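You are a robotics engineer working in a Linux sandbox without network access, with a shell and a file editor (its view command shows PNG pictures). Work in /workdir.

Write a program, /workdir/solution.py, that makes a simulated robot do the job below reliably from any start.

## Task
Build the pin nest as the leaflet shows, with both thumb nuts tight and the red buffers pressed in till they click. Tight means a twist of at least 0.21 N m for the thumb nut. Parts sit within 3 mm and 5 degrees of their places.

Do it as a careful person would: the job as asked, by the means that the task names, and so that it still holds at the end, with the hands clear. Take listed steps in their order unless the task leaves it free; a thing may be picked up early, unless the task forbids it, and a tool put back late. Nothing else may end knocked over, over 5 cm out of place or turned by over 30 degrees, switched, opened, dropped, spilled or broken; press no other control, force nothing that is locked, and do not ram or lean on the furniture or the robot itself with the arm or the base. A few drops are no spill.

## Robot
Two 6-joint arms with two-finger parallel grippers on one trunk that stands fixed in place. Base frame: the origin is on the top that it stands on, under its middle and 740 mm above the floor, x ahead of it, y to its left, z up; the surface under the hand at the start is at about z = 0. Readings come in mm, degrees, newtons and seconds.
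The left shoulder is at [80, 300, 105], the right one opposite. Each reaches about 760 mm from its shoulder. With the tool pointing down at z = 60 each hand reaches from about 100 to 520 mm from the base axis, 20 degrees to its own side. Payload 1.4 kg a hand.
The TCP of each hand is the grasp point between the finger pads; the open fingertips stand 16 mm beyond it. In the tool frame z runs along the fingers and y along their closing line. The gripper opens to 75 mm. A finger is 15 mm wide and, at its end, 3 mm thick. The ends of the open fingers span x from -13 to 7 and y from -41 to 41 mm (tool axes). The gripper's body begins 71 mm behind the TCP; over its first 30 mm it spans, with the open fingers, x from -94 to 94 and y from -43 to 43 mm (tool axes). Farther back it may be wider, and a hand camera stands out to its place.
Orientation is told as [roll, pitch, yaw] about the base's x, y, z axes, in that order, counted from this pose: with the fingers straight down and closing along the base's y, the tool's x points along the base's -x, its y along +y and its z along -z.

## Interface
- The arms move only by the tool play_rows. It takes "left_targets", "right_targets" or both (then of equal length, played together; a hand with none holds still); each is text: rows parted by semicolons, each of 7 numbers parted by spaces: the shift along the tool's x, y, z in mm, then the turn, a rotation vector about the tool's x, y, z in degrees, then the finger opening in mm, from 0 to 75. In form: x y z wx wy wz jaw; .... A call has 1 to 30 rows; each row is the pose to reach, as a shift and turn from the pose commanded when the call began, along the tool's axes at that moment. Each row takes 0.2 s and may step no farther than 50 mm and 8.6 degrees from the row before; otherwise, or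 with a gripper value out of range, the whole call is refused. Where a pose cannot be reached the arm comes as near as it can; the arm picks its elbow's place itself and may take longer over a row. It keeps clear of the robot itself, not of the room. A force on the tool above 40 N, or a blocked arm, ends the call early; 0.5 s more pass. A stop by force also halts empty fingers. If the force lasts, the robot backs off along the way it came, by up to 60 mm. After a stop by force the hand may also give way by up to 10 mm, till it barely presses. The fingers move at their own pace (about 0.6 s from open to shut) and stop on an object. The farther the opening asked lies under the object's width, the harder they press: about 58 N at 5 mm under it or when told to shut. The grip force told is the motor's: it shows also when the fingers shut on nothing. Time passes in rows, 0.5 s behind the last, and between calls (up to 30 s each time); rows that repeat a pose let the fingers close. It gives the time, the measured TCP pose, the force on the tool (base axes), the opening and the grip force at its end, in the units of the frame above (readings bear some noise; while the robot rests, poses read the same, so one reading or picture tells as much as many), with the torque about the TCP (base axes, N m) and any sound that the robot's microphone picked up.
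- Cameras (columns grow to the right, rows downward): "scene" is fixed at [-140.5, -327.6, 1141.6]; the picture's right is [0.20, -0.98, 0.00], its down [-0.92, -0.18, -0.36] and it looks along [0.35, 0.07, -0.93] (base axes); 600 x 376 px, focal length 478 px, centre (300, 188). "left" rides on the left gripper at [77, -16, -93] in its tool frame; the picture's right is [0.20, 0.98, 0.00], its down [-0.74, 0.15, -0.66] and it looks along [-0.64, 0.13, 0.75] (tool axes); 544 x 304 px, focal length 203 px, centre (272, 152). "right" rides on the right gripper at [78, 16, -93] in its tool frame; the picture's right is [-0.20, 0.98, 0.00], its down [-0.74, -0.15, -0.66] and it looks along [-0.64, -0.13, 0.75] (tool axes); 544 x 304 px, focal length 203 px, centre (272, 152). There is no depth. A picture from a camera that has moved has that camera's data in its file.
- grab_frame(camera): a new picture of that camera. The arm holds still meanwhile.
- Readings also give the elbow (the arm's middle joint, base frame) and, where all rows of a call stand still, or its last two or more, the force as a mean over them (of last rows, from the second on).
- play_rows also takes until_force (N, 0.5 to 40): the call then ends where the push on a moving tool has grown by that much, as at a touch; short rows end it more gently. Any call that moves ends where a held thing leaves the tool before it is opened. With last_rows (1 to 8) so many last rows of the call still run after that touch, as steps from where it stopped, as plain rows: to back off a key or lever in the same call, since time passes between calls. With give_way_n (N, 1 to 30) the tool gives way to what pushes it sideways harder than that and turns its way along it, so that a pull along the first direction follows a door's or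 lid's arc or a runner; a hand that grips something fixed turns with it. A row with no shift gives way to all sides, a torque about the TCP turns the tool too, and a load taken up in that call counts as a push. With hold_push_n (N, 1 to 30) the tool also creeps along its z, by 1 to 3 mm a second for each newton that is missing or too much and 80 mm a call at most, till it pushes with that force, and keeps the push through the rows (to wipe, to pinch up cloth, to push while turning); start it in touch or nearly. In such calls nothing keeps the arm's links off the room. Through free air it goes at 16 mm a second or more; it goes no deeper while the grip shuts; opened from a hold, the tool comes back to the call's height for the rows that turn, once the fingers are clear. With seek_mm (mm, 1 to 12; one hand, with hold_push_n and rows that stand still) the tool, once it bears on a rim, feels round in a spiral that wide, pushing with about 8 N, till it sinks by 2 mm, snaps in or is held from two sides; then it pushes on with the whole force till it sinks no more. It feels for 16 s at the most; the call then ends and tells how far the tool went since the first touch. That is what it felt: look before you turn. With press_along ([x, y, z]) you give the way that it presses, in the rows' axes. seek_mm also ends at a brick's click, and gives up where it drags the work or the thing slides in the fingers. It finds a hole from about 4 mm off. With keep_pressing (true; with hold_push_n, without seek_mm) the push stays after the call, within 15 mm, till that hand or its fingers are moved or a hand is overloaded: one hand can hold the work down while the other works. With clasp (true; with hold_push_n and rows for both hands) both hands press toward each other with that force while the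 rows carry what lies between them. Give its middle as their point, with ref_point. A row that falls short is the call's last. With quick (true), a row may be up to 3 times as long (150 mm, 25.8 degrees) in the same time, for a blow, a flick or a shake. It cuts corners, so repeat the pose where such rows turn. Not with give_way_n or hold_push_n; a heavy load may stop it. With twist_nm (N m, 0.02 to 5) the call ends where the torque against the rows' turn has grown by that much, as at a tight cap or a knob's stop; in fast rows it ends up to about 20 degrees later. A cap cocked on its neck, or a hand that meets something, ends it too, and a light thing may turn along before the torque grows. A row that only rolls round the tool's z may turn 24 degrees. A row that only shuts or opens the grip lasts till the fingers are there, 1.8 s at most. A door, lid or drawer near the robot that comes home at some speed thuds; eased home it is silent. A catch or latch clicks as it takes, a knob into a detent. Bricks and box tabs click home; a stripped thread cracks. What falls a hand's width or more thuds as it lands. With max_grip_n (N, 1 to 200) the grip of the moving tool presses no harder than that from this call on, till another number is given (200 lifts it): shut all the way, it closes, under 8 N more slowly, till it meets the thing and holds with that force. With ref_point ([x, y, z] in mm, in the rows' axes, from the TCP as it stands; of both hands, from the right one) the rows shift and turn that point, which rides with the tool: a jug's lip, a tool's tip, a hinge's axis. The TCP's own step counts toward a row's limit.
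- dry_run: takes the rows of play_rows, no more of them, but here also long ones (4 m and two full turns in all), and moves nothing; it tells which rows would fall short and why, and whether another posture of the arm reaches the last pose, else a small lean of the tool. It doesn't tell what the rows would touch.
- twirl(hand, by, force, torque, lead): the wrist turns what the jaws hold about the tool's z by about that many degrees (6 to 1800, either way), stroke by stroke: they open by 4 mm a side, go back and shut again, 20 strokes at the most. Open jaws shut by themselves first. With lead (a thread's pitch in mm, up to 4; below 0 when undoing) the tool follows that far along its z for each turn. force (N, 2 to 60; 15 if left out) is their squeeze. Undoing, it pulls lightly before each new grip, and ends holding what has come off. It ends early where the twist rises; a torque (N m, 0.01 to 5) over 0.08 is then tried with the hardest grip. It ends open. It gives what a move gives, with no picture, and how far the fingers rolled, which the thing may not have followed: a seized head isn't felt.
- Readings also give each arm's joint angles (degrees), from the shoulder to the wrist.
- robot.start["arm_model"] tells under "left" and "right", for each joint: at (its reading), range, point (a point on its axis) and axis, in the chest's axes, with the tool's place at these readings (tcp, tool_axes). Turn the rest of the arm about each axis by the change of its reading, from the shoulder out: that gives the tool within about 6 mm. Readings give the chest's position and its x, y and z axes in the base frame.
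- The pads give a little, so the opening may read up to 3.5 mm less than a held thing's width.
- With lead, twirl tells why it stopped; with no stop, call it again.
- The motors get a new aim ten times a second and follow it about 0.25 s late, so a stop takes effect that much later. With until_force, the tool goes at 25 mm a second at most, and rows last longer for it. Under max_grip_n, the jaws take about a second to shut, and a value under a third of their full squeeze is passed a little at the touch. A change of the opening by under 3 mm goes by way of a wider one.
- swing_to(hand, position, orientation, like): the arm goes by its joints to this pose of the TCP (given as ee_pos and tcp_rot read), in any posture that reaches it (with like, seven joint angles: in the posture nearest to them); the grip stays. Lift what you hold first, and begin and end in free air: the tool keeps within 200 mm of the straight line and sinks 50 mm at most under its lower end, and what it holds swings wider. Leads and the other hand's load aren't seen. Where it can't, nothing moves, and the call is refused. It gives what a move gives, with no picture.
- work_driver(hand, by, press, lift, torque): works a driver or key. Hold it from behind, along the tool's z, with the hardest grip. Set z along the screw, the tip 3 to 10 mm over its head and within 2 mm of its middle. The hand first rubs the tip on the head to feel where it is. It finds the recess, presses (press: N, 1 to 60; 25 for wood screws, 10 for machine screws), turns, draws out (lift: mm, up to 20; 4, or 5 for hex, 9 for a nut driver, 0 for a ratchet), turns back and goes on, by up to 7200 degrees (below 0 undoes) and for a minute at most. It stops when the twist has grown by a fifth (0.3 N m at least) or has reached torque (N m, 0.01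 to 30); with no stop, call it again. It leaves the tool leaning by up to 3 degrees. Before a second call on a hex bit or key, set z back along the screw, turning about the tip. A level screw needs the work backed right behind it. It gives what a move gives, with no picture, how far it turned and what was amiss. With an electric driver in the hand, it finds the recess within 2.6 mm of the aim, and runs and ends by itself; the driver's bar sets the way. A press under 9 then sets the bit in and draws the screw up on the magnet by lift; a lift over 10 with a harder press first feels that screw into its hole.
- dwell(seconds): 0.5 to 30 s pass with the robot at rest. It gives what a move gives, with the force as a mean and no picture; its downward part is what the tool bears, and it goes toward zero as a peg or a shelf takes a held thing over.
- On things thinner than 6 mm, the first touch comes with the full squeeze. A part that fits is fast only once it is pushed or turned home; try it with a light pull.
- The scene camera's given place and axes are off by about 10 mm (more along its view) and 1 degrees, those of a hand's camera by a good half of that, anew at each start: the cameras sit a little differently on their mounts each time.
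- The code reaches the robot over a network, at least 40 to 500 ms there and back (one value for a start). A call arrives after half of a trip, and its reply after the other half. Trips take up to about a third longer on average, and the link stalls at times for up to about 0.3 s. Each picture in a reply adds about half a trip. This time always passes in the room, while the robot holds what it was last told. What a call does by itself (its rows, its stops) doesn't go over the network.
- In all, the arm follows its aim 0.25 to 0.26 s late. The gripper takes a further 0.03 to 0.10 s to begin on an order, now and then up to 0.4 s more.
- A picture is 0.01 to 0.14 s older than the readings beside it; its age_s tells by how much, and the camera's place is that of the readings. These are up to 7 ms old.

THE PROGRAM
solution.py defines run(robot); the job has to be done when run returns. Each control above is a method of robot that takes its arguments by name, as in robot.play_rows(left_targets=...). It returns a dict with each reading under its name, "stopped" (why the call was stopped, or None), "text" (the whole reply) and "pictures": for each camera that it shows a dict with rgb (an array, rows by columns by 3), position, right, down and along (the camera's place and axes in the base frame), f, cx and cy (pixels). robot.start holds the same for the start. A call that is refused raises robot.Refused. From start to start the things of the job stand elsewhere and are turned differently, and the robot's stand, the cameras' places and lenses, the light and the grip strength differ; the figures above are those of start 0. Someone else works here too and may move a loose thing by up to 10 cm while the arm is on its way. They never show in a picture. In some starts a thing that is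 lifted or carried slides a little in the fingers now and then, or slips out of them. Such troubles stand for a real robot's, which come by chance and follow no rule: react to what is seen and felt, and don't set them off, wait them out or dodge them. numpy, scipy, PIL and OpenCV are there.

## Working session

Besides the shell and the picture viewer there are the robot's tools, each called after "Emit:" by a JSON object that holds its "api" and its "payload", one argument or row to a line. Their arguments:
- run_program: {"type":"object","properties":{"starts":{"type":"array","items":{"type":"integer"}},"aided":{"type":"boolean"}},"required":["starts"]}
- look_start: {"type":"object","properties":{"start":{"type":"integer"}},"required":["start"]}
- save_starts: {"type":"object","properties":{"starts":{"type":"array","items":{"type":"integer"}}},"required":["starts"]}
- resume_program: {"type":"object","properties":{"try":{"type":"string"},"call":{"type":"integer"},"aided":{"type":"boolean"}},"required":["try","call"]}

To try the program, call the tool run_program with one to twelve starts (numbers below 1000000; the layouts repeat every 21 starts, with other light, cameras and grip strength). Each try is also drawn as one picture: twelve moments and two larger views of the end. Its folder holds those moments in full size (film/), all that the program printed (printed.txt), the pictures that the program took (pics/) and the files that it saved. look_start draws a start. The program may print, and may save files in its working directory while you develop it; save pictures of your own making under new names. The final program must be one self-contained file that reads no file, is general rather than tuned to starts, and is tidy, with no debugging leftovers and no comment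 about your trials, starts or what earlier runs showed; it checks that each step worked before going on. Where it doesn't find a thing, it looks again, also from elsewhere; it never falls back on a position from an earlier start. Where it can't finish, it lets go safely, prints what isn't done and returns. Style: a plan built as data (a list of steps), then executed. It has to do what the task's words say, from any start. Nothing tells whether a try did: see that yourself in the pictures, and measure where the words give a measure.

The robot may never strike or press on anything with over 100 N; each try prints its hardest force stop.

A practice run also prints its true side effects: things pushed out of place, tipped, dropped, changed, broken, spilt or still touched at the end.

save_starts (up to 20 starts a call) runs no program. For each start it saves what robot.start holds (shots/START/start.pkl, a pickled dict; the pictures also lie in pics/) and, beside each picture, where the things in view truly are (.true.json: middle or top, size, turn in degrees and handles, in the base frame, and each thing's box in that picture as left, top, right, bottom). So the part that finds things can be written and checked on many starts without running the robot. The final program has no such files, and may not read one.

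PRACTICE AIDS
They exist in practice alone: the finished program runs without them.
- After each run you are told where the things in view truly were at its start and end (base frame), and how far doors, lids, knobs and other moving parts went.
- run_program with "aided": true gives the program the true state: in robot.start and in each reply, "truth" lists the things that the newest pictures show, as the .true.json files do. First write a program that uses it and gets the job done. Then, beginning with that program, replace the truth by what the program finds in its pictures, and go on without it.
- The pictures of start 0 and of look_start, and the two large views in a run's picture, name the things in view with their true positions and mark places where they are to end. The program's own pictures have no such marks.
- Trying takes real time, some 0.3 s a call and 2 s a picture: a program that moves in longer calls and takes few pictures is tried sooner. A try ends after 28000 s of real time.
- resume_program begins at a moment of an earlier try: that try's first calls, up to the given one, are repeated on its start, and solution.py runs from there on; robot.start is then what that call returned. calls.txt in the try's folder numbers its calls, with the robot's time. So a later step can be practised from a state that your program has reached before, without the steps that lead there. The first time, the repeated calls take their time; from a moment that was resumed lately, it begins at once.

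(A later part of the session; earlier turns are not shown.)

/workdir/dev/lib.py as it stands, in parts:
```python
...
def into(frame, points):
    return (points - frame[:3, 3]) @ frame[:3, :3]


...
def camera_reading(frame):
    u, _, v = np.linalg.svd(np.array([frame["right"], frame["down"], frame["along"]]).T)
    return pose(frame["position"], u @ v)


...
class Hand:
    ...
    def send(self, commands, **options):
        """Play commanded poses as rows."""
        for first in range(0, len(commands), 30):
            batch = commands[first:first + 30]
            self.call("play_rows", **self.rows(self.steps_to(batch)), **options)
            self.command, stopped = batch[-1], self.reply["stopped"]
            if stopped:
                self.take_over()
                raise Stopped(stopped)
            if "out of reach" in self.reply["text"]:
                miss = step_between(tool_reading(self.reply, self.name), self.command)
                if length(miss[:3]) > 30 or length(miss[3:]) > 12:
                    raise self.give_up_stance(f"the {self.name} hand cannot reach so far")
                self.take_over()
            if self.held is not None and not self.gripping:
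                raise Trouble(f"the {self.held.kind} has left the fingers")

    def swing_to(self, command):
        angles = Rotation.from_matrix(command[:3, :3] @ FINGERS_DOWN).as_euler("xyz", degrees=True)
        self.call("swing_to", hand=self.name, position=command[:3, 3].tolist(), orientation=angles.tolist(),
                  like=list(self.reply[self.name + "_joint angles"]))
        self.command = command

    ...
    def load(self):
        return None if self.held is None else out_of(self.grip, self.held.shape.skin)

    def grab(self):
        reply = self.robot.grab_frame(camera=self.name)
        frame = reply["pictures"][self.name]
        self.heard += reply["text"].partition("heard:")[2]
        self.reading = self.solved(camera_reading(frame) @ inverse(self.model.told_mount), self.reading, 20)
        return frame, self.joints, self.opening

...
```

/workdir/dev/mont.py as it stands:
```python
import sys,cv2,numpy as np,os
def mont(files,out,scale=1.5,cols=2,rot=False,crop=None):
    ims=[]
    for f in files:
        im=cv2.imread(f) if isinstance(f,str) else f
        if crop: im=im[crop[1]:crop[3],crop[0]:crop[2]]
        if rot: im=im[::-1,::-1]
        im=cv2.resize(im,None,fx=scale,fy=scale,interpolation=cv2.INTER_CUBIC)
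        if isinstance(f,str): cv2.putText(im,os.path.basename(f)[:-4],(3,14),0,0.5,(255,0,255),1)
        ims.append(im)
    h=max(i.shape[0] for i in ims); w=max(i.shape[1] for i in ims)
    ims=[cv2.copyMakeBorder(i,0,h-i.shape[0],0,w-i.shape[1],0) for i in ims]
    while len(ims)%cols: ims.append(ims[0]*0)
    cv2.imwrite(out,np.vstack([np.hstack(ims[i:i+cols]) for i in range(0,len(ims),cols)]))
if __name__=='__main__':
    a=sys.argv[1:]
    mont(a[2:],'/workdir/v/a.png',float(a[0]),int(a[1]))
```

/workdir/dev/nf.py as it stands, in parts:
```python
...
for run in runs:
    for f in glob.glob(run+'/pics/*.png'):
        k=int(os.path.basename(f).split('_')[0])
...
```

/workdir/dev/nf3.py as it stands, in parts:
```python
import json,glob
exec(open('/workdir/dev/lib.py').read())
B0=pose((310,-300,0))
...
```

Emit:
{"api": "run_program", "payload": {
  "starts": [216,217,218,219,220,221]
}}

```text
start 216: the program ran to its end; ended at 1090 s after 609 calls; force stops 0; side effects: none; picture: runs/050_start216/film.png
truly, at the start (base frame, mm): brass datum pin middle [223.0, 155.0, 35.0], turned -178.0 degrees; steel nest pin middle [416.0, 106.0, 35.0], turned -124.0 degrees; steel nest pin middle [480.0, 341.0, 35.0], turned 146.0 degrees; steel nest pin middle [455.0, 279.0, 35.0], turned -6.0 degrees; steel nest pin middle [122.0, 174.0, 35.0], turned -124.0 degrees; steel nest pin middle [192.0, 98.0, 35.0], turned 173.0 degrees; steel nest pin middle [428.0, -88.0, 35.0], turned 118.0 degrees; keeper plate middle [382.0, -245.0, 20.0], turned -92.0 degrees; spacer sleeve middle [460.0, -191.0, 6.0], turned 160.0 degrees; spacer sleeve middle [198.0, -403.0, 6.0], turned -14.0 degrees; thumb nut middle [216.0, -150.0, 8.0], turned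 49.0 degrees; push-in buffer middle [292.0, -241.0, 15.0], turned -176.0 degrees; thumb nut middle [151.0, -37.0, 8.0], turned -28.0 degrees; push-in buffer middle [273.0, -174.0, 15.0], turned 43.0 degrees; plate rest middle [382.0, -245.0, 8.0], turned -92.0 degrees; pin holder middle [300.0, 260.0, 9.0], turned -90.0 degrees
truly, at the end (base frame, mm): brass datum pin middle [310.0, 0.0, 41.0], turned -133.0 degrees; steel nest pin middle [346.0, -21.0, 41.0], turned -155.0 degrees; steel nest pin middle [274.0, 21.0, 41.0], turned 86.0 degrees; steel nest pin middle [346.0, 20.0, 41.0], turned -7.0 degrees; steel nest pin middle [274.0, -21.0, 41.0], turned 99.0 degrees; steel nest pin middle [310.0, 41.0, 41.0], turned 144.0 degrees; steel nest pin middle [310.0, -42.0, 41.0], turned 147.0 degrees; keeper plate middle [310.0, 0.0, 34.0], turned -90.0 degrees; thumb nut middle [310.0, -95.0, 45.0], turned 86.0 degrees; push-in buffer middle [263.0, 94.0, 23.0], turned 50.0 degrees; thumb nut middle [310.0, 95.0, 46.0], turned 79.0 degrees; push-in buffer middle [263.0, -94.0, 23.0], turned 71.0 degrees; buffer holder middle [245.0, -335.0, 8.0], turned -90.0 degrees; green cap box middle [180.0, -740.0, 22.0], turned -85.0 degrees; yellow cap box middle [90.0, -735.0, 22.0], turned -94.0 degrees; pin holder middle [300.0, 260.0, 9.0], turned -90.0 degrees
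buffer 2 in its hole: the buffer does not find its place
The pin nest is built.

start 217: the program ran to its end; ended at 1343 s after 770 calls; force stops 1, the hardest at 54 N; side effects: none; picture: runs/050_start217/film.png
truly, at the start (base frame, mm): brass datum pin middle [143.0, 88.0, 35.0], turned 128.0 degrees; steel nest pin middle [162.0, 162.0, 35.0], turned -90.0 degrees; steel nest pin middle [482.0, 76.0, 35.0], turned 55.0 degrees; steel nest pin middle [89.0, -57.0, 35.0], turned 46.0 degrees; steel nest pin middle [185.0, -284.0, 35.0], turned 62.0 degrees; steel nest pin middle [415.0, -63.0, 35.0], turned 172.0 degrees; steel nest pin middle [330.0, -62.0, 22.0], turned -175.0 degrees; keeper plate middle [395.0, -461.0, 20.0], turned -93.0 degrees; spacer sleeve middle [233.0, -417.0, 6.0], turned 83.0 degrees; spacer sleeve middle [423.0, -206.0, 6.0], turned -79.0 degrees; thumb nut middle [121.0, -147.0, 8.0], turned -178.0 degrees; push-in buffer middle [301.0, -365.0, 15.0], turned -158.0 degrees; white light module middle [350.0, 315.0, 15.0], turned -90.0 degrees; red light module middle [350.0, 265.0, 15.0], turned -90.0 degrees; red light module middle [300.0, 315.0, 15.0], turned -90.0 degrees; module holder middle [300.0, 290.0, 5.0], turned -90.0 degrees
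truly, at the end (base frame, mm): brass datum pin middle [310.0, -200.0, 41.0], turned 68.0 degrees; steel nest pin middle [310.0, -241.0, 41.0], turned -150.0 degrees; steel nest pin middle [274.0, -221.0, 41.0], turned 10.0 degrees; steel nest pin middle [310.0, -159.0, 41.0], turned 87.0 degrees; steel nest pin middle [346.0, -221.0, 41.0], turned 34.0 degrees; steel nest pin middle [346.0, -179.0, 41.0], turned 142.0 degrees; steel nest pin middle [274.0, -179.0, 41.0], turned -139.0 degrees; keeper plate middle [309.0, -200.0, 34.0], turned -90.0 degrees; spacer sleeve middle [310.0, -105.0, 24.0], turned -94.0 degrees; thumb nut middle [310.0, -105.0, 46.0], turned 67.0 degrees; push-in buffer middle [263.0, -106.0, 23.0], turned 12.0 degrees; thumb nut middle [310.0, -295.0, 45.0], turned -95.0 degrees; push-in buffer middle [263.0, -294.0, 23.0], turned -84.0 degrees; buffer holder middle [245.0, -535.0, 8.0], turned -90.0 degrees; ring light housing middle [240.0, 430.0, 14.0], turned -90.0 degrees; red light module middle [250.0, 315.0, 15.0], turned -90.0 degrees
keeper over the pins: the keeper is not where it was
keeper over the pins: the keeper is not where it was
thumb nut 2 on its stud: stopped in row 9 (right hand): the held thing left the tool; the commanded pose is now the measured one
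thumb nut 2 on its stud: the right hand cannot get there that way
thumb nut 2 on its stud: the nut lies upside down
thumb nut 2 on its stud: stopped in row 4 (right hand): the force on the tool passed its limit at 54 N (the readings are from after the stop); the commanded pose is now the measured one
thumb nut 2 on its stud: stopped in row 9 (left hand): the held thing left the tool; the commanded pose is now the measured one
thumb nut 2 on its stud: the nut lies upside down
The pin nest is built.

start 218: the program ran to its end; ended at 880 s after 521 calls; force stops 0; side effects: none; picture: runs/050_start218/film.png
truly, at the start (base frame, mm): brass datum pin middle [429.0, 268.0, 35.0], turned 95.0 degrees; steel nest pin middle [134.0, 139.0, 35.0], turned -114.0 degrees; steel nest pin middle [428.0, 356.0, 35.0], turned -142.0 degrees; steel nest pin middle [103.0, 575.0, 35.0], turned -172.0 degrees; steel nest pin middle [189.0, 255.0, 35.0], turned -138.0 degrees; steel nest pin middle [425.0, 108.0, 35.0], turned 10.0 degrees; keeper plate middle [389.0, -63.0, 20.0], turned -100.0 degrees; spacer sleeve middle [152.0, -141.0, 6.0], turned 111.0 degrees; spacer sleeve middle [449.0, 175.0, 6.0], turned -161.0 degrees; thumb nut middle [165.0, -27.0, 8.0], turned -14.0 degrees; push-in buffer middle [63.0, 167.0, 15.0], turned -57.0 degrees; thumb nut middle [263.0, -10.0, 8.0], turned 57.0 degrees; push-in buffer middle [201.0, 137.0, 15.0], turned 36.0 degrees; nest base middle [310.0, 200.0, 24.0], turned -90.0 degrees; leaflet middle [591.0, 248.0, 133.0], turned -89.0 degrees; pin holder middle [300.0, 460.0, 9.0], turned -90.0 degrees
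truly, at the end (base frame, mm): brass datum pin middle [310.0, 200.0, 41.0], turned 80.0 degrees; steel nest pin middle [310.0, 241.0, 41.0], turned 20.0 degrees; steel nest pin middle [346.0, 179.0, 41.0], turned 143.0 degrees; steel nest pin middle [346.0, 221.0, 41.0], turned 98.0 degrees; steel nest pin middle [275.0, 221.0, 41.0], turned -167.0 degrees; steel nest pin middle [274.0, 179.0, 41.0], turned 87.0 degrees; steel nest pin middle [310.0, 158.0, 41.0], turned -155.0 degrees; keeper plate middle [310.0, 200.0, 34.0], turned -90.0 degrees; thumb nut middle [310.0, 295.0, 46.0], turned 49.0 degrees; push-in buffer middle [263.0, 294.0, 23.0], turned 77.0 degrees; thumb nut middle [310.0, 105.0, 45.0], turned 45.0 degrees; push-in buffer middle [263.0, 106.0, 23.0], turned 126.0 degrees; green cap box middle [180.0, -540.0, 22.0], turned -85.0 degrees; yellow cap box middle [90.0, -535.0, 22.0], turned -94.0 degrees; pin holder middle [300.0, 460.0, 9.0], turned -90.0 degrees; blue cap box middle [175.0, -665.0, 22.0], turned -92.0 degrees
steel pin 6 in its hole: the left hand cannot get there that way
steel pin 6 in its hole: the left hand cannot get there that way
steel pin 6 in its hole: the left hand cannot get there that way
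steel pin 6 in its hole: the left hand cannot reach so far
steel pin 6 in its hole: the left hand cannot get there that way
steel pin 6 in its hole: the left hand cannot get there that way
steel pin 6 in its hole: the left hand cannot get there that way
The pin nest is built.

start 219: the program ran to its end; ended at 1070 s after 651 calls; force stops 0; side effects: none; picture: runs/050_start219/film.png
truly, at the start (base frame, mm): brass datum pin middle [178.0, 168.0, 35.0], turned 39.0 degrees; steel nest pin middle [103.0, -103.0, 35.0], turned -73.0 degrees; steel nest pin middle [141.0, -182.0, 35.0], turned -2.0 degrees; steel nest pin middle [434.0, 16.0, 35.0], turned -60.0 degrees; steel nest pin middle [164.0, -89.0, 35.0], turned -166.0 degrees; steel nest pin middle [420.0, -97.0, 35.0], turned -66.0 degrees; keeper plate middle [392.0, -458.0, 20.0], turned -91.0 degrees; spacer sleeve middle [411.0, -301.0, 6.0], turned 163.0 degrees; spacer sleeve middle [420.0, -341.0, 6.0], turned -82.0 degrees; thumb nut middle [68.0, -550.0, 8.0], turned -46.0 degrees; push-in buffer middle [453.0, -166.0, 15.0], turned 174.0 degrees; thumb nut middle [294.0, -472.0, 8.0], turned 119.0 degrees; white light module middle [350.0, 315.0, 15.0], turned -90.0 degrees; red light module middle [350.0, 265.0, 15.0], turned -90.0 degrees; module holder middle [300.0, 290.0, 5.0], turned -90.0 degrees; window cover middle [385.0, 430.0, 8.0], turned -90.0 degrees
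truly, at the end (base frame, mm): brass datum pin middle [310.0, -200.0, 41.0], turned -6.0 degrees; steel nest pin middle [346.0, -179.0, 41.0], turned -147.0 degrees; steel nest pin middle [346.0, -221.0, 41.0], turned -77.0 degrees; steel nest pin middle [274.0, -221.0, 41.0], turned -121.0 degrees; steel nest pin middle [274.0, -179.0, 41.0], turned 135.0 degrees; steel nest pin middle [310.0, -159.0, 41.0], turned -166.0 degrees; steel nest pin middle [310.0, -241.0, 41.0], turned -81.0 degrees; keeper plate middle [310.0, -200.0, 34.0], turned -90.0 degrees; spacer sleeve middle [310.0, -295.0, 24.0], turned 149.0 degrees; spacer sleeve middle [310.0, -106.0, 24.0], turned -37.0 degrees; thumb nut middle [310.0, -295.0, 45.0], turned -167.0 degrees; push-in buffer middle [263.0, -106.0, 23.0], turned -157.0 degrees; thumb nut middle [310.0, -105.0, 46.0], turned -23.0 degrees; push-in buffer middle [263.0, -294.0, 23.0], turned -32.0 degrees; buffer holder middle [245.0, -535.0, 8.0], turned -90.0 degrees; plate rest middle [393.0, -458.0, 8.0], turned -91.0 degrees
steel pin 2 in its hole: stopped in row 4 (right hand): the held thing left the tool; the commanded pose is now the measured one
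steel pin 6 in its hole: the steel pin does not find its place
keeper over the pins: the keeper is not where it was
The pin nest is built.

start 220: the program ran to its end; ended at 1319 s after 663 calls; force stops 0; side effects: none; picture: runs/050_start220/film.png
truly, at the start (base frame, mm): brass datum pin middle [503.0, 114.0, 16.0], turned -83.0 degrees; steel nest pin middle [158.0, 50.0, 35.0], turned 78.0 degrees; steel nest pin middle [209.0, 201.0, 35.0], turned 110.0 degrees; steel nest pin middle [426.0, 12.0, 35.0], turned -156.0 degrees; steel nest pin middle [189.0, -33.0, 35.0], turned -56.0 degrees; steel nest pin middle [421.0, 288.0, 35.0], turned -126.0 degrees; steel nest pin middle [107.0, -32.0, 35.0], turned 99.0 degrees; keeper plate middle [378.0, -369.0, 20.0], turned -94.0 degrees; spacer sleeve middle [282.0, -311.0, 6.0], turned 73.0 degrees; spacer sleeve middle [78.0, -172.0, 6.0], turned -117.0 degrees; thumb nut middle [276.0, -252.0, 8.0], turned -135.0 degrees; push-in buffer middle [537.0, -407.0, 15.0], turned 90.0 degrees; push-in buffer middle [189.0, -286.0, 15.0], turned 74.0 degrees; red light module middle [350.0, 365.0, 15.0], turned -90.0 degrees; plate rest middle [378.0, -369.0, 8.0], turned -94.0 degrees; white light module middle [300.0, 365.0, 15.0], turned -90.0 degrees
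truly, at the end (base frame, mm): brass datum pin middle [310.0, -100.0, 41.0], turned 154.0 degrees; steel nest pin middle [346.0, -79.0, 41.0], turned 4.0 degrees; steel nest pin middle [274.0, -79.0, 41.0], turned 50.0 degrees; steel nest pin middle [310.0, -142.0, 41.0], turned -126.0 degrees; steel nest pin middle [310.0, -59.0, 41.0], turned -26.0 degrees; steel nest pin middle [274.0, -121.0, 41.0], turned 173.0 degrees; steel nest pin middle [346.0, -121.0, 41.0], turned -6.0 degrees; keeper plate middle [310.0, -100.0, 34.0], turned 90.0 degrees; thumb nut middle [310.0, -5.0, 46.0], turned 1.0 degrees; push-in buffer middle [263.0, -194.0, 23.0], turned 135.0 degrees; thumb nut middle [310.0, -195.0, 45.0], turned -5.0 degrees; push-in buffer middle [263.0, -6.0, 23.0], turned 115.0 degrees; buffer holder middle [245.0, -435.0, 8.0], turned -90.0 degrees; red light module middle [250.0, 365.0, 15.0], turned -90.0 degrees; module holder middle [300.0, 390.0, 5.0], turned -90.0 degrees; white light module middle [300.0, 365.0, 15.0], turned -90.0 degrees
buffer 1 clicked home: the buffer has not clicked
buffer 1 in its hole: the left hand cannot get there that way
The pin nest is built.

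start 221: the program ran to its end; ended at 1125 s after 649 calls; force stops 0; side effects: none; picture: runs/050_start221/film.png
truly, at the start (base frame, mm): brass datum pin middle [173.0, 234.0, 35.0], turned 85.0 degrees; steel nest pin middle [117.0, 171.0, 35.0], turned 169.0 degrees; steel nest pin middle [252.0, 390.0, 35.0], turned -128.0 degrees; steel nest pin middle [145.0, 94.0, 35.0], turned -165.0 degrees; steel nest pin middle [479.0, 349.0, 35.0], turned 15.0 degrees; steel nest pin middle [436.0, 118.0, 35.0], turned -116.0 degrees; keeper plate middle [406.0, -284.0, 20.0], turned -86.0 degrees; spacer sleeve middle [202.0, -7.0, 6.0], turned -155.0 degrees; spacer sleeve middle [187.0, -147.0, 6.0], turned 58.0 degrees; push-in buffer middle [110.0, -3.0, 15.0], turned -44.0 degrees; thumb nut middle [269.0, -178.0, 8.0], turned -174.0 degrees; push-in buffer middle [92.0, -112.0, 15.0], turned -63.0 degrees; plate rest middle [406.0, -284.0, 8.0], turned -86.0 degrees; pin holder middle [300.0, 260.0, 9.0], turned -90.0 degrees; buffer holder middle [245.0, -335.0, 8.0], turned -90.0 degrees; red light module middle [350.0, 465.0, 15.0], turned -90.0 degrees
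truly, at the end (base frame, mm): brass datum pin middle [310.0, 0.0, 41.0], turned 9.0 degrees; steel nest pin middle [274.0, -21.0, 41.0], turned 78.0 degrees; steel nest pin middle [346.0, 21.0, 41.0], turned -159.0 degrees; steel nest pin middle [310.0, 42.0, 41.0], turned 180.0 degrees; steel nest pin middle [310.0, -42.0, 41.0], turned -47.0 degrees; steel nest pin middle [274.0, 21.0, 41.0], turned 132.0 degrees; steel nest pin middle [346.0, -21.0, 41.0], turned -147.0 degrees; keeper plate middle [310.0, 0.0, 34.0], turned 90.0 degrees; thumb nut middle [310.0, 95.0, 46.0], turned -81.0 degrees; push-in buffer middle [263.0, 94.0, 23.0], turned -75.0 degrees; thumb nut middle [310.0, -95.0, 45.0], turned 151.0 degrees; red light module middle [250.0, 515.0, 15.0], turned -90.0 degrees; red light module middle [250.0, 465.0, 15.0], turned -90.0 degrees; red light module middle [300.0, 515.0, 15.0], turned -90.0 degrees; ring light housing middle [240.0, 630.0, 14.0], turned -90.0 degrees; white light module middle [300.0, 465.0, 15.0], turned -90.0 degrees
steel pin 6 in its hole: something is in the way to the steel pin
steel pin 6 in its hole: the left hand cannot get there that way
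steel pin 6 in its hole: the left hand cannot get there that way
thumb nut 1 on its stud: the nut does not find its place
The pin nest is built.
```

```bash
cd /workdir && cat > dev/vf.py <<'E'
import sys,glob,os,cv2,numpy as np,json,re; sys.path.insert(0,'dev')
from mont import mont
exec(open('/workdir/dev/lib.py').read())
bases={211:(310,100),212:(310,-100),213:(310,-300),214:(310,-100),215:(260,-50),216:(310,0),217:(310,-200),218:(310,200),219:(310,-200),220:(310,-100),221:(310,0)}
for a in sys.argv[2:]:
    s,x,y=map(int,a.split(',')); bases[s]=(x,y)
ims=[]
for s in map(int,sys.argv[1].split(',')):
    run=glob.glob('runs/*_start%d'%s)[-1]; bx,by=bases[s]
    fs=sorted([f for f in glob.glob(run+'/pics/*.png') if 'scene' not in f],key=lambda f:int(os.path.basename(f).split('_')[0]))
    info=[(f,json.load(open(f[:-4]+'.json'))) for f in fs]
    def crop(f,j,p):
        u,v=(into(camera_reading(j),np.array(p,float))[:2]/into(camera_reading(j),np.array(p,float))[2]*j['f']+(272,152)).astype(int)
        im=cv2.copyMakeBorder(cv2.imread(f),80,80,80,80,0)[v:v+160,u:u+160].copy()
        im=np.uint8(np.clip((im/255.)**.7*270,0,255)); cv2.putText(im,'%d #%s'%(s,os.path.basename(f)[:3]),(0,10),0,0.35,(0,0,255),1); return im
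    def sees(j,p,far):
        l=into(camera_reading(j),np.array(p,float)); u,v=l[:2]/l[2]*j['f']+(272,152)
        return 0<l[2]<far and 40<u<504 and 20<v<150
    for dy in (-1,1):
        p=(bx-47,by+94*dy,25); c=[(f,j) for f,j in info if sees(j,p,230)]; ims.append(crop(*c[-1],p))
    # last close view of each stud with the keeper not yet on
    for dy in (-1,1):
        p=(bx,by+95*dy,24); c=[(f,j) for f,j in info if sees(j,p,230)]
        def blue(f,j):
            im=crop(f,j,(bx,by+95*dy,36))[55:105,55:105].astype(int); return np.mean(im[...,0]-im[...,2]>60)
        first=next(k for k,(f,j) in enumerate(c) if blue(f,j)>0.15 and int(os.path.basename(f)[:3])>230)
        ims.append(crop(*c[first-1],p))
mont(ims,'v/a.png',1.15,8)
E
python3 dev/vf.py 211,212,213,214,215,216,217,218,219,220,221
```

```text
(no output)
```

View /workdir/v/a.png

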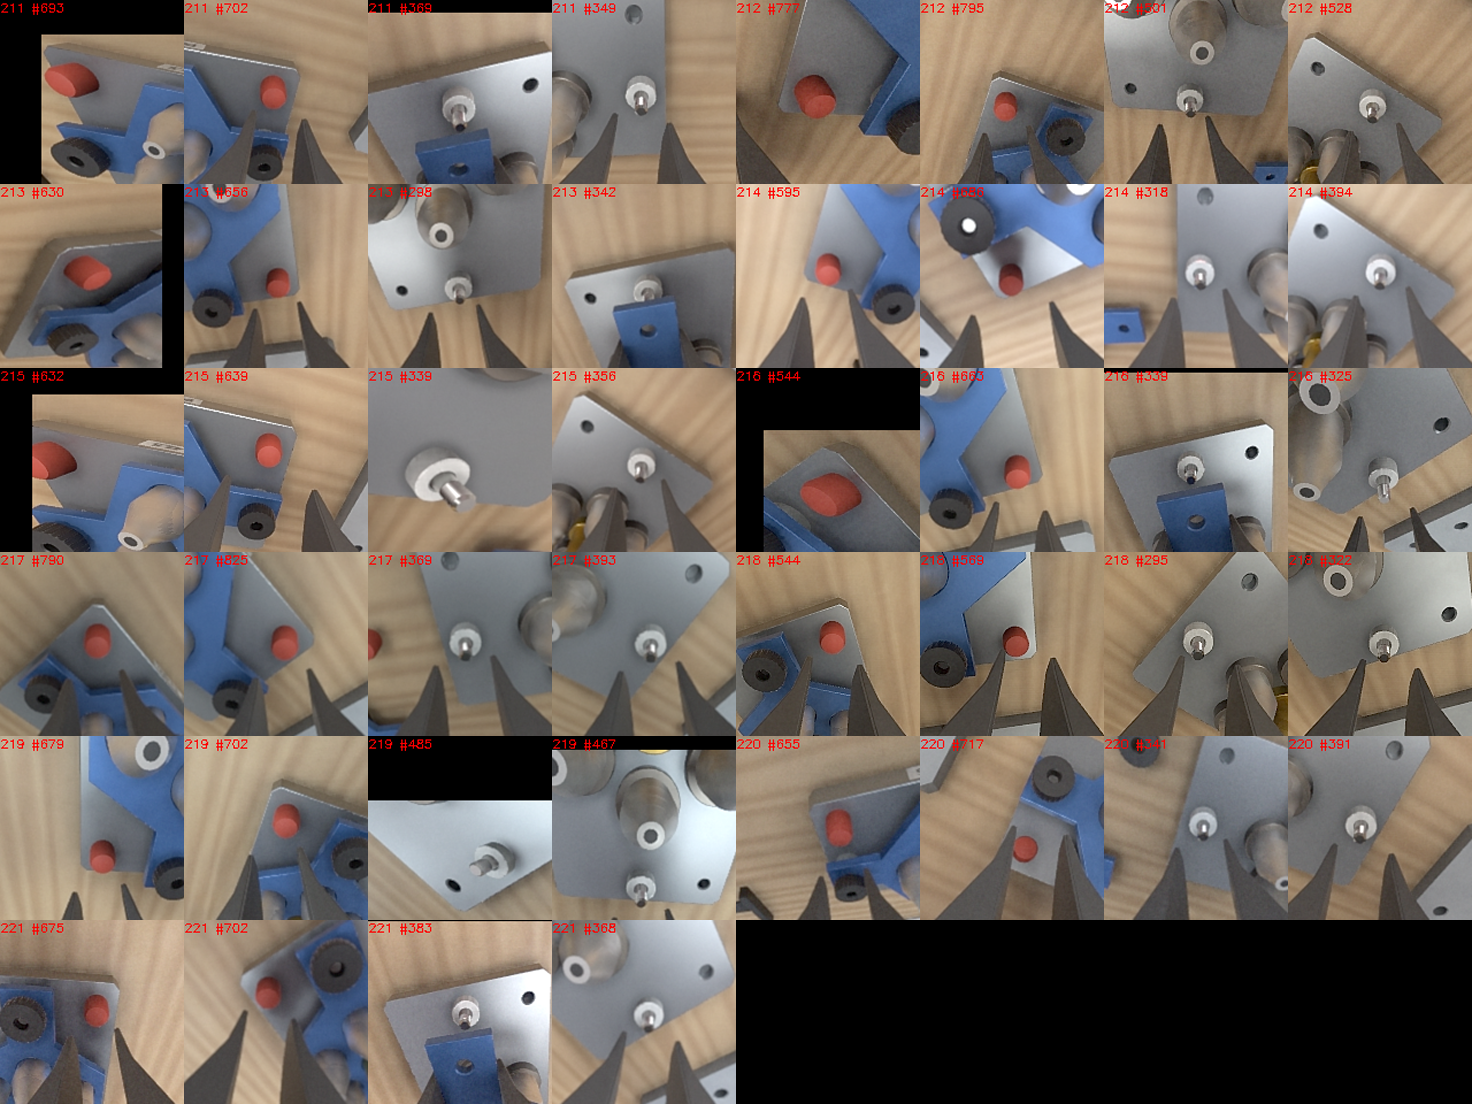

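Emit:
{"api": "run_program", "payload": {
  "starts": [222,223,224,225]
}}

```text
start 222: the program ran to its end; ended at 838 s after 505 calls; force stops 15, the hardest at 49 N; side effects: none; picture: runs/051_start222/film.png
truly, at the start (base frame, mm): brass datum pin middle [28.0, 145.0, 35.0], turned 77.0 degrees; steel nest pin middle [151.0, 191.0, 35.0], turned 134.0 degrees; steel nest pin middle [70.0, 379.0, 56.0], turned -84.0 degrees; steel nest pin middle [317.0, 469.0, 17.0], turned 6.0 degrees; steel nest pin middle [154.0, 287.0, 35.0], turned -159.0 degrees; steel nest pin middle [401.0, 193.0, 35.0], turned 6.0 degrees; steel nest pin middle [387.0, 90.0, 35.0], turned -86.0 degrees; keeper plate middle [351.0, -225.0, 20.0], turned -82.0 degrees; spacer sleeve middle [139.0, 60.0, 6.0], turned -97.0 degrees; spacer sleeve middle [123.0, -84.0, 6.0], turned 96.0 degrees; thumb nut middle [376.0, -57.0, 8.0], turned -89.0 degrees; push-in buffer middle [195.0, -155.0, 15.0], turned -12.0 degrees; thumb nut middle [126.0, -195.0, 8.0], turned 10.0 degrees; push-in buffer middle [176.0, -100.0, 15.0], turned 110.0 degrees; pin holder middle [302.0, 326.0, 9.0], turned -82.0 degrees; plate rest middle [351.0, -225.0, 8.0], turned -82.0 degrees
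truly, at the end (base frame, mm): brass datum pin middle [260.0, 50.0, 41.0], turned 137.0 degrees; steel nest pin middle [296.0, 71.0, 41.0], turned 134.0 degrees; steel nest pin middle [29.0, 395.0, 55.0], turned -90.0 degrees; steel nest pin middle [260.0, 8.0, 41.0], turned -161.0 degrees; steel nest pin middle [224.0, 29.0, 41.0], turned 39.0 degrees; steel nest pin middle [260.0, 92.0, 41.0], turned 6.0 degrees; steel nest pin middle [296.0, 29.0, 41.0], turned 169.0 degrees; keeper plate middle [351.0, -225.0, 20.0], turned -82.0 degrees; spacer sleeve middle [139.0, 60.0, 6.0], turned -97.0 degrees; spacer sleeve middle [123.0, -84.0, 6.0], turned 96.0 degrees; thumb nut middle [376.0, -57.0, 8.0], turned -89.0 degrees; push-in buffer middle [195.0, -155.0, 15.0], turned -12.0 degrees; thumb nut middle [126.0, -195.0, 8.0], turned 10.0 degrees; push-in buffer middle [176.0, -100.0, 15.0], turned 110.0 degrees; red light module middle [200.0, 516.0, 15.0], turned -88.0 degrees; white light module middle [250.0, 517.0, 15.0], turned -88.0 degrees
y
steel pin 6 in its hole: stopped in row 4 (left hand): the force on the tool passed its limit at 49 N (the readings are from after the stop); the commanded pose is now the measured one
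steel pin 6 in its hole: stopped in row 5 (left hand): the force on the tool passed its limit at 40 N (the readings are from after the stop); the commanded pose is now the measured one
steel pin 6 in its hole: stopped in row 5 (left hand): the force on the tool passed its limit at 40 N (the readings are from after the stop); the commanded pose is now the measured one
steel pin 6 in its hole: stopped in row 5 (left hand): the force on the tool passed its limit at 40 N (the readings are from after the stop); the commanded pose is now the measured one
steel pin 6 in its hole: stopped in row 5 (left hand): the force on the tool passed its limit at 40 N (the readings are from after the stop); the commanded pose is now the measured one
steel pin 6 in its hole: stopped in row 5 (left hand): the force on the tool passed its limit at 40 N (the readings are from after the stop); the commanded pose is now the measured one
steel pin 6 in its hole: stopped in row 5 (left hand): the force on the tool passed its limit at 40 N (the readings are from after the stop); the commanded pose is now the measured one
steel pin 6 in its hole: stopped in row 5 (left hand): the force on the tool passed its limit at 43 N (the readings are from after the stop); the commanded pose is now the measured one
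steel pin 6 in its hole: stopped in row 5 (left hand): the force on the tool passed its limit at 41 N (the readings are from after the stop); the commanded pose is now the measured one
steel pin 6 in its hole: stopped in row 5 (left hand): the force on the tool passed its limit at 41 N (the readings are from after the stop); the commanded pose is now the measured one
steel pin 6 in its hole: stopped in row 5 (left hand): the force on the tool passed its limit at 41 N (the readings are from after the stop); the commanded pose is now the measured one
steel pin 6 in its hole: stopped in row 5 (left hand): the force on the tool passed its limit at 40 N (the readings are from after the stop); the commanded pose is now the measured one
Not done: steel pin 6 in its hole; sleeve 1 on its stud; sleeve 2 on its stud; keeper over the pins; thumb nut 1 on its stud; thumb nut 1 tight; thumb nut 2 on its stud; thumb nut 2 tight; buffer 1 in its hole; buffer 1 clicked home; buffer 2 in its hole; buffer 2 clicked home

start 223: the program ran to its end; ended at 1164 s after 714 calls; force stops 0; side effects: none; picture: runs/051_start223/film.png
truly, at the start (base frame, mm): brass datum pin middle [437.0, 304.0, 35.0], turned 97.0 degrees; steel nest pin middle [97.0, 143.0, 35.0], turned 145.0 degrees; steel nest pin middle [424.0, 92.0, 35.0], turned -2.0 degrees; steel nest pin middle [117.0, 464.0, 35.0], turned -67.0 degrees; steel nest pin middle [204.0, 200.0, 35.0], turned -156.0 degrees; steel nest pin middle [438.0, 234.0, 35.0], turned -54.0 degrees; steel nest pin middle [128.0, 527.0, 35.0], turned 99.0 degrees; keeper plate middle [403.0, -195.0, 20.0], turned -82.0 degrees; spacer sleeve middle [446.0, -34.0, 6.0], turned -91.0 degrees; spacer sleeve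 middle [368.0, -371.0, 6.0], turned 69.0 degrees; thumb nut middle [448.0, 33.0, 8.0], turned -48.0 degrees; push-in buffer middle [121.0, -123.0, 15.0], turned 76.0 degrees; thumb nut middle [121.0, 39.0, 8.0], turned -29.0 degrees; push-in buffer middle [203.0, -55.0, 15.0], turned -75.0 degrees; plate rest middle [403.0, -195.0, 8.0], turned -82.0 degrees; pin holder middle [300.0, 360.0, 9.0], turned -90.0 degrees
truly, at the end (base frame, mm): brass datum pin middle [310.0, 100.0, 41.0], turned 52.0 degrees; steel nest pin middle [274.0, 79.0, 41.0], turned 56.0 degrees; steel nest pin middle [274.0, 121.0, 41.0], turned 42.0 degrees; steel nest pin middle [310.0, 58.0, 41.0], turned 127.0 degrees; steel nest pin middle [346.0, 121.0, 41.0], turned -111.0 degrees; steel nest pin middle [346.0, 79.0, 41.0], turned -98.0 degrees; steel nest pin middle [310.0, 142.0, 41.0], turned -64.0 degrees; keeper plate middle [310.0, 100.0, 34.0], turned 90.0 degrees; thumb nut middle [310.0, 195.0, 46.0], turned 108.0 degrees; push-in buffer middle [263.0, 6.0, 23.0], turned 61.0 degrees; thumb nut middle [310.0, 5.0, 45.0], turned -17.0 degrees; push-in buffer middle [263.0, 194.0, 23.0], turned -44.0 degrees; green cap box middle [180.0, -640.0, 22.0], turned -85.0 degrees; white light module middle [300.0, 565.0, 15.0], turned -90.0 degrees; yellow cap box middle [90.0, -635.0, 22.0], turned -94.0 degrees; module holder middle [300.0, 590.0, 5.0], turned -90.0 degrees
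steel pin 4 in its hole: the steel pin does not find its place
thumb nut 1 tight: the left hand cannot reach so far
buffer 1 in its hole: the hand does not get to the buffer
The pin nest is built.

start 224: the program ran to its end; ended at 924 s after 532 calls; force stops 0; side effects: none; picture: runs/051_start224/film.png
truly, at the start (base frame, mm): brass datum pin middle [439.0, -243.0, 35.0], turned -176.0 degrees; steel nest pin middle [163.0, -194.0, 35.0], turned -58.0 degrees; steel nest pin middle [507.0, 13.0, 35.0], turned 164.0 degrees; steel nest pin middle [242.0, 98.0, 35.0], turned 45.0 degrees; steel nest pin middle [148.0, -369.0, 35.0], turned -71.0 degrees; steel nest pin middle [443.0, -42.0, 16.0], turned 85.0 degrees; steel nest pin middle [117.0, -31.0, 35.0], turned 78.0 degrees; keeper plate middle [404.0, -607.0, 20.0], turned -95.0 degrees; spacer sleeve middle [197.0, -756.0, 6.0], turned -144.0 degrees; spacer sleeve middle [144.0, -608.0, 6.0], turned 134.0 degrees; thumb nut middle [231.0, -470.0, 8.0], turned 76.0 degrees; push-in buffer middle [279.0, -522.0, 15.0], turned 110.0 degrees; thumb nut middle [88.0, -570.0, 8.0], turned 68.0 degrees; push-in buffer middle [104.0, -499.0, 15.0], turned -122.0 degrees; window cover middle [385.0, 330.0, 8.0], turned -90.0 degrees; buffer holder middle [245.0, -635.0, 8.0], turned -90.0 degrees
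truly, at the end (base frame, mm): brass datum pin middle [310.0, -300.0, 41.0], turned 169.0 degrees; steel nest pin middle [346.0, -279.0, 41.0], turned -74.0 degrees; steel nest pin middle [310.0, -341.0, 41.0], turned 135.0 degrees; steel nest pin middle [346.0, -321.0, 41.0], turned -75.0 degrees; steel nest pin middle [274.0, -279.0, 41.0], turned -26.0 degrees; steel nest pin middle [274.0, -320.0, 41.0], turned 116.0 degrees; steel nest pin middle [310.0, -259.0, 41.0], turned 63.0 degrees; keeper plate middle [310.0, -300.0, 34.0], turned -90.0 degrees; push-in buffer middle [263.0, -206.0, 23.0], turned -175.0 degrees; push-in buffer middle [263.0, -394.0, 23.0], turned -47.0 degrees; camera body middle [230.0, 615.0, 26.0], turned -90.0 degrees; buffer holder middle [245.0, -635.0, 8.0], turned -90.0 degrees; ring light housing middle [240.0, 330.0, 14.0], turned -90.0 degrees; nest base middle [310.0, -300.0, 24.0], turned -90.0 degrees; plate rest middle [404.0, -607.0, 8.0], turned -95.0 degrees; window cover middle [385.0, 330.0, 8.0], turned -90.0 degrees
steel pin 5 in its hole: the steel pin is not where it was
steel pin 5 in its hole: the steel pin is not where it was
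The pin nest is built.

start 225: the program ran to its end; ended at 1210 s after 709 calls; force stops 0; side effects: none; picture: runs/051_start225/film.png
truly, at the start (base frame, mm): brass datum pin middle [175.0, 116.0, 35.0], turned 92.0 degrees; steel nest pin middle [452.0, 162.0, 35.0], turned -156.0 degrees; steel nest pin middle [343.0, 51.0, 35.0], turned -3.0 degrees; steel nest pin middle [455.0, -26.0, 35.0], turned 4.0 degrees; steel nest pin middle [155.0, 210.0, 16.0], turned -82.0 degrees; steel nest pin middle [156.0, 276.0, 35.0], turned -48.0 degrees; steel nest pin middle [166.0, 57.0, 35.0], turned -24.0 degrees; keeper plate middle [377.0, -346.0, 20.0], turned -91.0 degrees; spacer sleeve middle [253.0, -251.0, 6.0], turned -18.0 degrees; spacer sleeve middle [439.0, -168.0, 6.0], turned -112.0 degrees; thumb nut middle [493.0, -370.0, 8.0], turned -68.0 degrees; push-in buffer middle [206.0, -158.0, 15.0], turned 108.0 degrees; thumb nut middle [124.0, -64.0, 8.0], turned 30.0 degrees; push-in buffer middle [129.0, -481.0, 15.0], turned -169.0 degrees; plate rest middle [377.0, -346.0, 8.0], turned -91.0 degrees; red light module middle [350.0, 365.0, 15.0], turned -90.0 degrees
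truly, at the end (base frame, mm): brass datum pin middle [310.0, -100.0, 41.0], turned 61.0 degrees; steel nest pin middle [310.0, -142.0, 41.0], turned -142.0 degrees; steel nest pin middle [346.0, -80.0, 41.0], turned -79.0 degrees; steel nest pin middle [346.0, -121.0, 41.0], turned -12.0 degrees; steel nest pin middle [274.0, -121.0, 41.0], turned 138.0 degrees; steel nest pin middle [274.0, -79.0, 41.0], turned 73.0 degrees; steel nest pin middle [310.0, -59.0, 41.0], turned -40.0 degrees; keeper plate middle [310.0, -100.0, 34.0], turned -90.0 degrees; spacer sleeve middle [309.0, -195.0, 24.0], turned -25.0 degrees; spacer sleeve middle [311.0, -5.0, 24.0], turned -99.0 degrees; thumb nut middle [310.0, -195.0, 45.0], turned -130.0 degrees; push-in buffer middle [263.0, -6.0, 23.0], turned 142.0 degrees; thumb nut middle [310.0, -5.0, 46.0], turned 51.0 degrees; push-in buffer middle [263.0, -194.0, 23.0], turned -50.0 degrees; ring light housing middle [240.0, 530.0, 14.0], turned -90.0 degrees; buffer holder middle [245.0, -435.0, 8.0], turned -90.0 degrees
steel pin 6 in its hole: the steel pin does not find its place
keeper over the pins: the keeper is not where it was
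keeper over the pins: the keeper is not where it was
keeper over the pins: the keeper is not where it was
buffer 1 clicked home: the buffer has not clicked
buffer 2 clicked home: the buffer has not clicked
The pin nest is built.
```

```bash
cd /workdir; cat runs/051_start222/printed.txt | cut -c1-110 | head -20; awk 'NR>=255' runs/051_start222/calls.txt | sed 's/play_rows/p/g;s/grab_frame/G/g;s/dry_run/D/;s/swing_to/S/' | awk '{printf "%s%s ", $1,$4}' | fold -w 200; python3 dev/vf.py 223,224,225 223,310,100 224,310,-300 225,310,-100
```

```text
brass pin in the middle hole: the hand does not get to the brass pin
steel pin 5 in its hole: the left hand cannot get there that way
steel pin 5 in its hole: the left hand cannot get there that way
steel pin 6 in its hole: the left hand cannot get there that way
steel pin 6 in its hole: the left hand cannot get there that way
steel pin 6 in its hole: the left hand cannot get there that way
steel pin 6 in its hole: the left hand cannot get there that way
steel pin 6 in its hole: the left hand cannot get there that way
steel pin 6 in its hole: the left hand cannot get there that way
steel pin 6 in its hole: the left hand cannot get there that way
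steel pin 6 in its hole: the left hand cannot get there that way
steel pin 6 in its hole: the left hand cannot get there that way
steel pin 6 in its hole: the left hand cannot get there that way
steel pin 6 in its hole: the left hand cannot get there that way
steel pin 6 in its hole: the left hand cannot get there that way
steel pin 6 in its hole: the left hand cannot get there that way
steel pin 6 in its hole: the left hand cannot get there that way
steel pin 6 in its hole: the left hand cannot get there that way
steel pin 6 in its hole: the left hand cannot get there that way
steel pin 6 in its hole: the left hand cannot get there that way
255G 256p 257p 258p 259G 260D 261D 262D 263p 264G 265p 266G 267p 268p 269G 270D 271p 272G 273p 274p 275G 276p 277p 278p 279p 280p 281G 282p 283p 284p 285p 286G 287D 288D 289D 290D 291D 292D 293D 294D 
295D 296D 297D 298D 299D 300D 301D 302D 303D 304p 305p 306D 307p 308p 309p 310G 311D 312p 313p 314G 315D 316D 317D 318p 319G 320p 321G 322p 323p 324p 325p 326S 327p 328p 329D 330p 331p 332G 333D 334p 
335p 336G 337D 338D 339D 340D 341D 342D 343D 344D 345p 346S 347G 348p 349S 350p 351S 352p 353S 354p 355S 356G 357p 358S 359p 360S 361p 362S 363p 364p 365D 366p 367p 368G 369D 370p 371p 372G 373D 374D 
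375D 376D 377p 378G 379p 380S 381p 382G 383p 384S 385p 386S 387p 388S 389p 390S 391S 392p 393p 394S 395D 396p 397p 398G 399D 400p 401p 402G 403D 404p 405G 406p 407p 408G 409p 410p 411p 412p 413S 414p 
415p 416D 417p 418p 419G 420D 421p 422p 423G 424D 425D 426p 427p 428D 429p 430p 431G 432D 433p 434p 435G 436D 437p 438p 439G 440D 441D 442D 443p 444G 445p 446G 447p 448p 449p 450p 451p 452S 453p 454p 
455D 456p 457p 458G 459D 460p 461p 462G 463D 464D 465D 466p 467G 468p 469G 470p 471p 472G 473D 474p 475S 476p 477S 478p 479S 480p 481S 482p 483S 484p 485S 486p 487S 488p 489S 490p 491S 492p 493S 494p 
495S 496p 497S 498p 499S 500D 501p 502S 503p 504S 505p 
```

View /workdir/v/a.png

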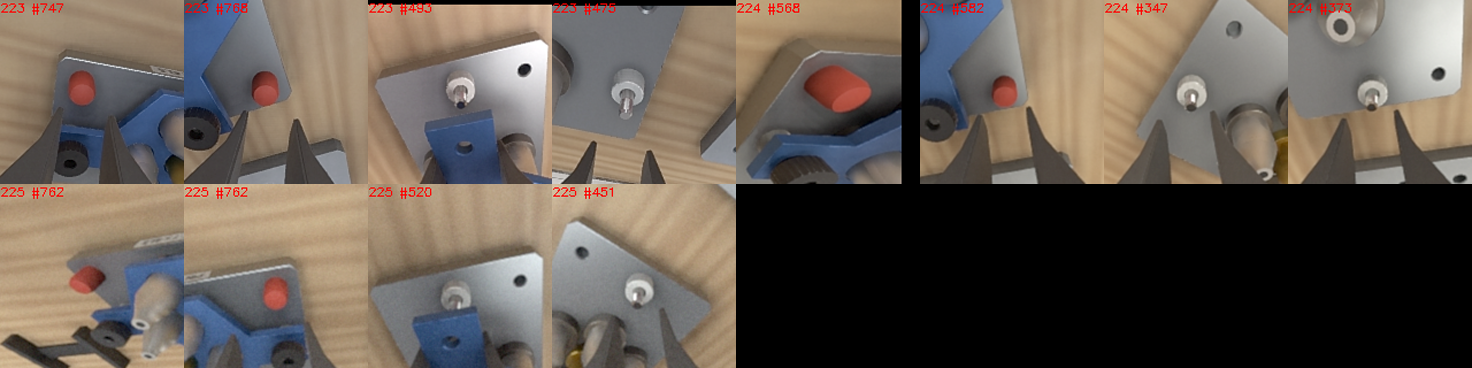

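View /workdir/runs/051_start222/film.png

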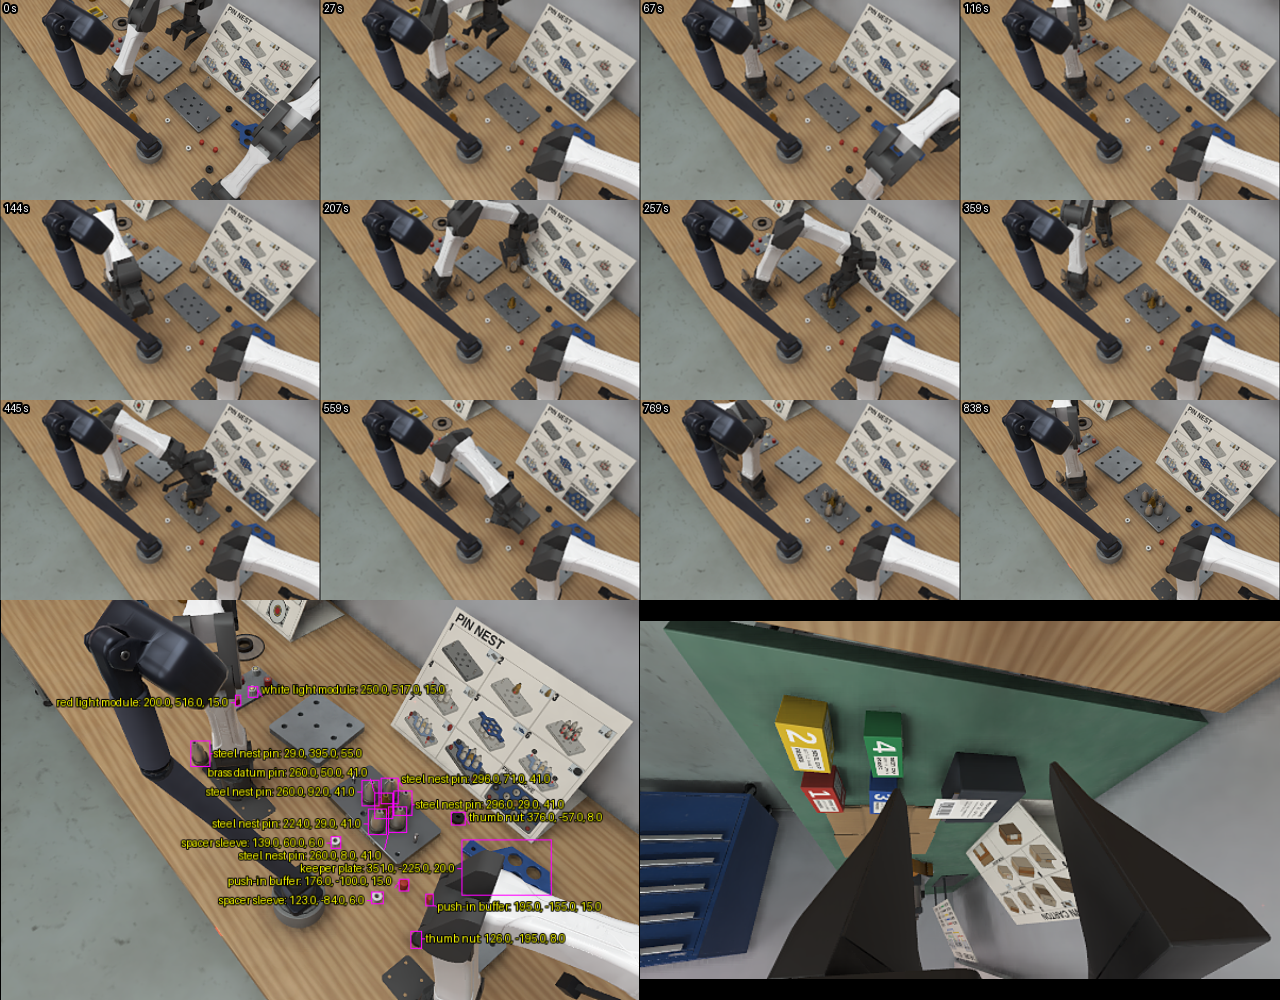

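```bash
cd /workdir && cmp solution.py runs/051_start222/solution.py && cmp solution.py runs/050_start216/solution.py && echo same; grep -c "#D\|truth\|pickle\|imwrite" solution.py; grep -h "left the tool\|force on the tool" runs/05[01]_start*/printed.txt | cut -c1-75 | sort | uniq -c
```

```text
same
0
      1 steel pin 2 in its hole: stopped in row 4 (right hand): the held thing left
      1 steel pin 6 in its hole: stopped in row 1 (left hand): the force on the too
      1 steel pin 6 in its hole: stopped in row 4 (left hand): the force on the too
     11 steel pin 6 in its hole: stopped in row 5 (left hand): the force on the too
      1 thumb nut 2 on its stud: stopped in row 4 (right hand): the force on the to
      1 thumb nut 2 on its stud: stopped in row 9 (left hand): the held thing left 
      1 thumb nut 2 on its stud: stopped in row 9 (right hand): the held thing left
```

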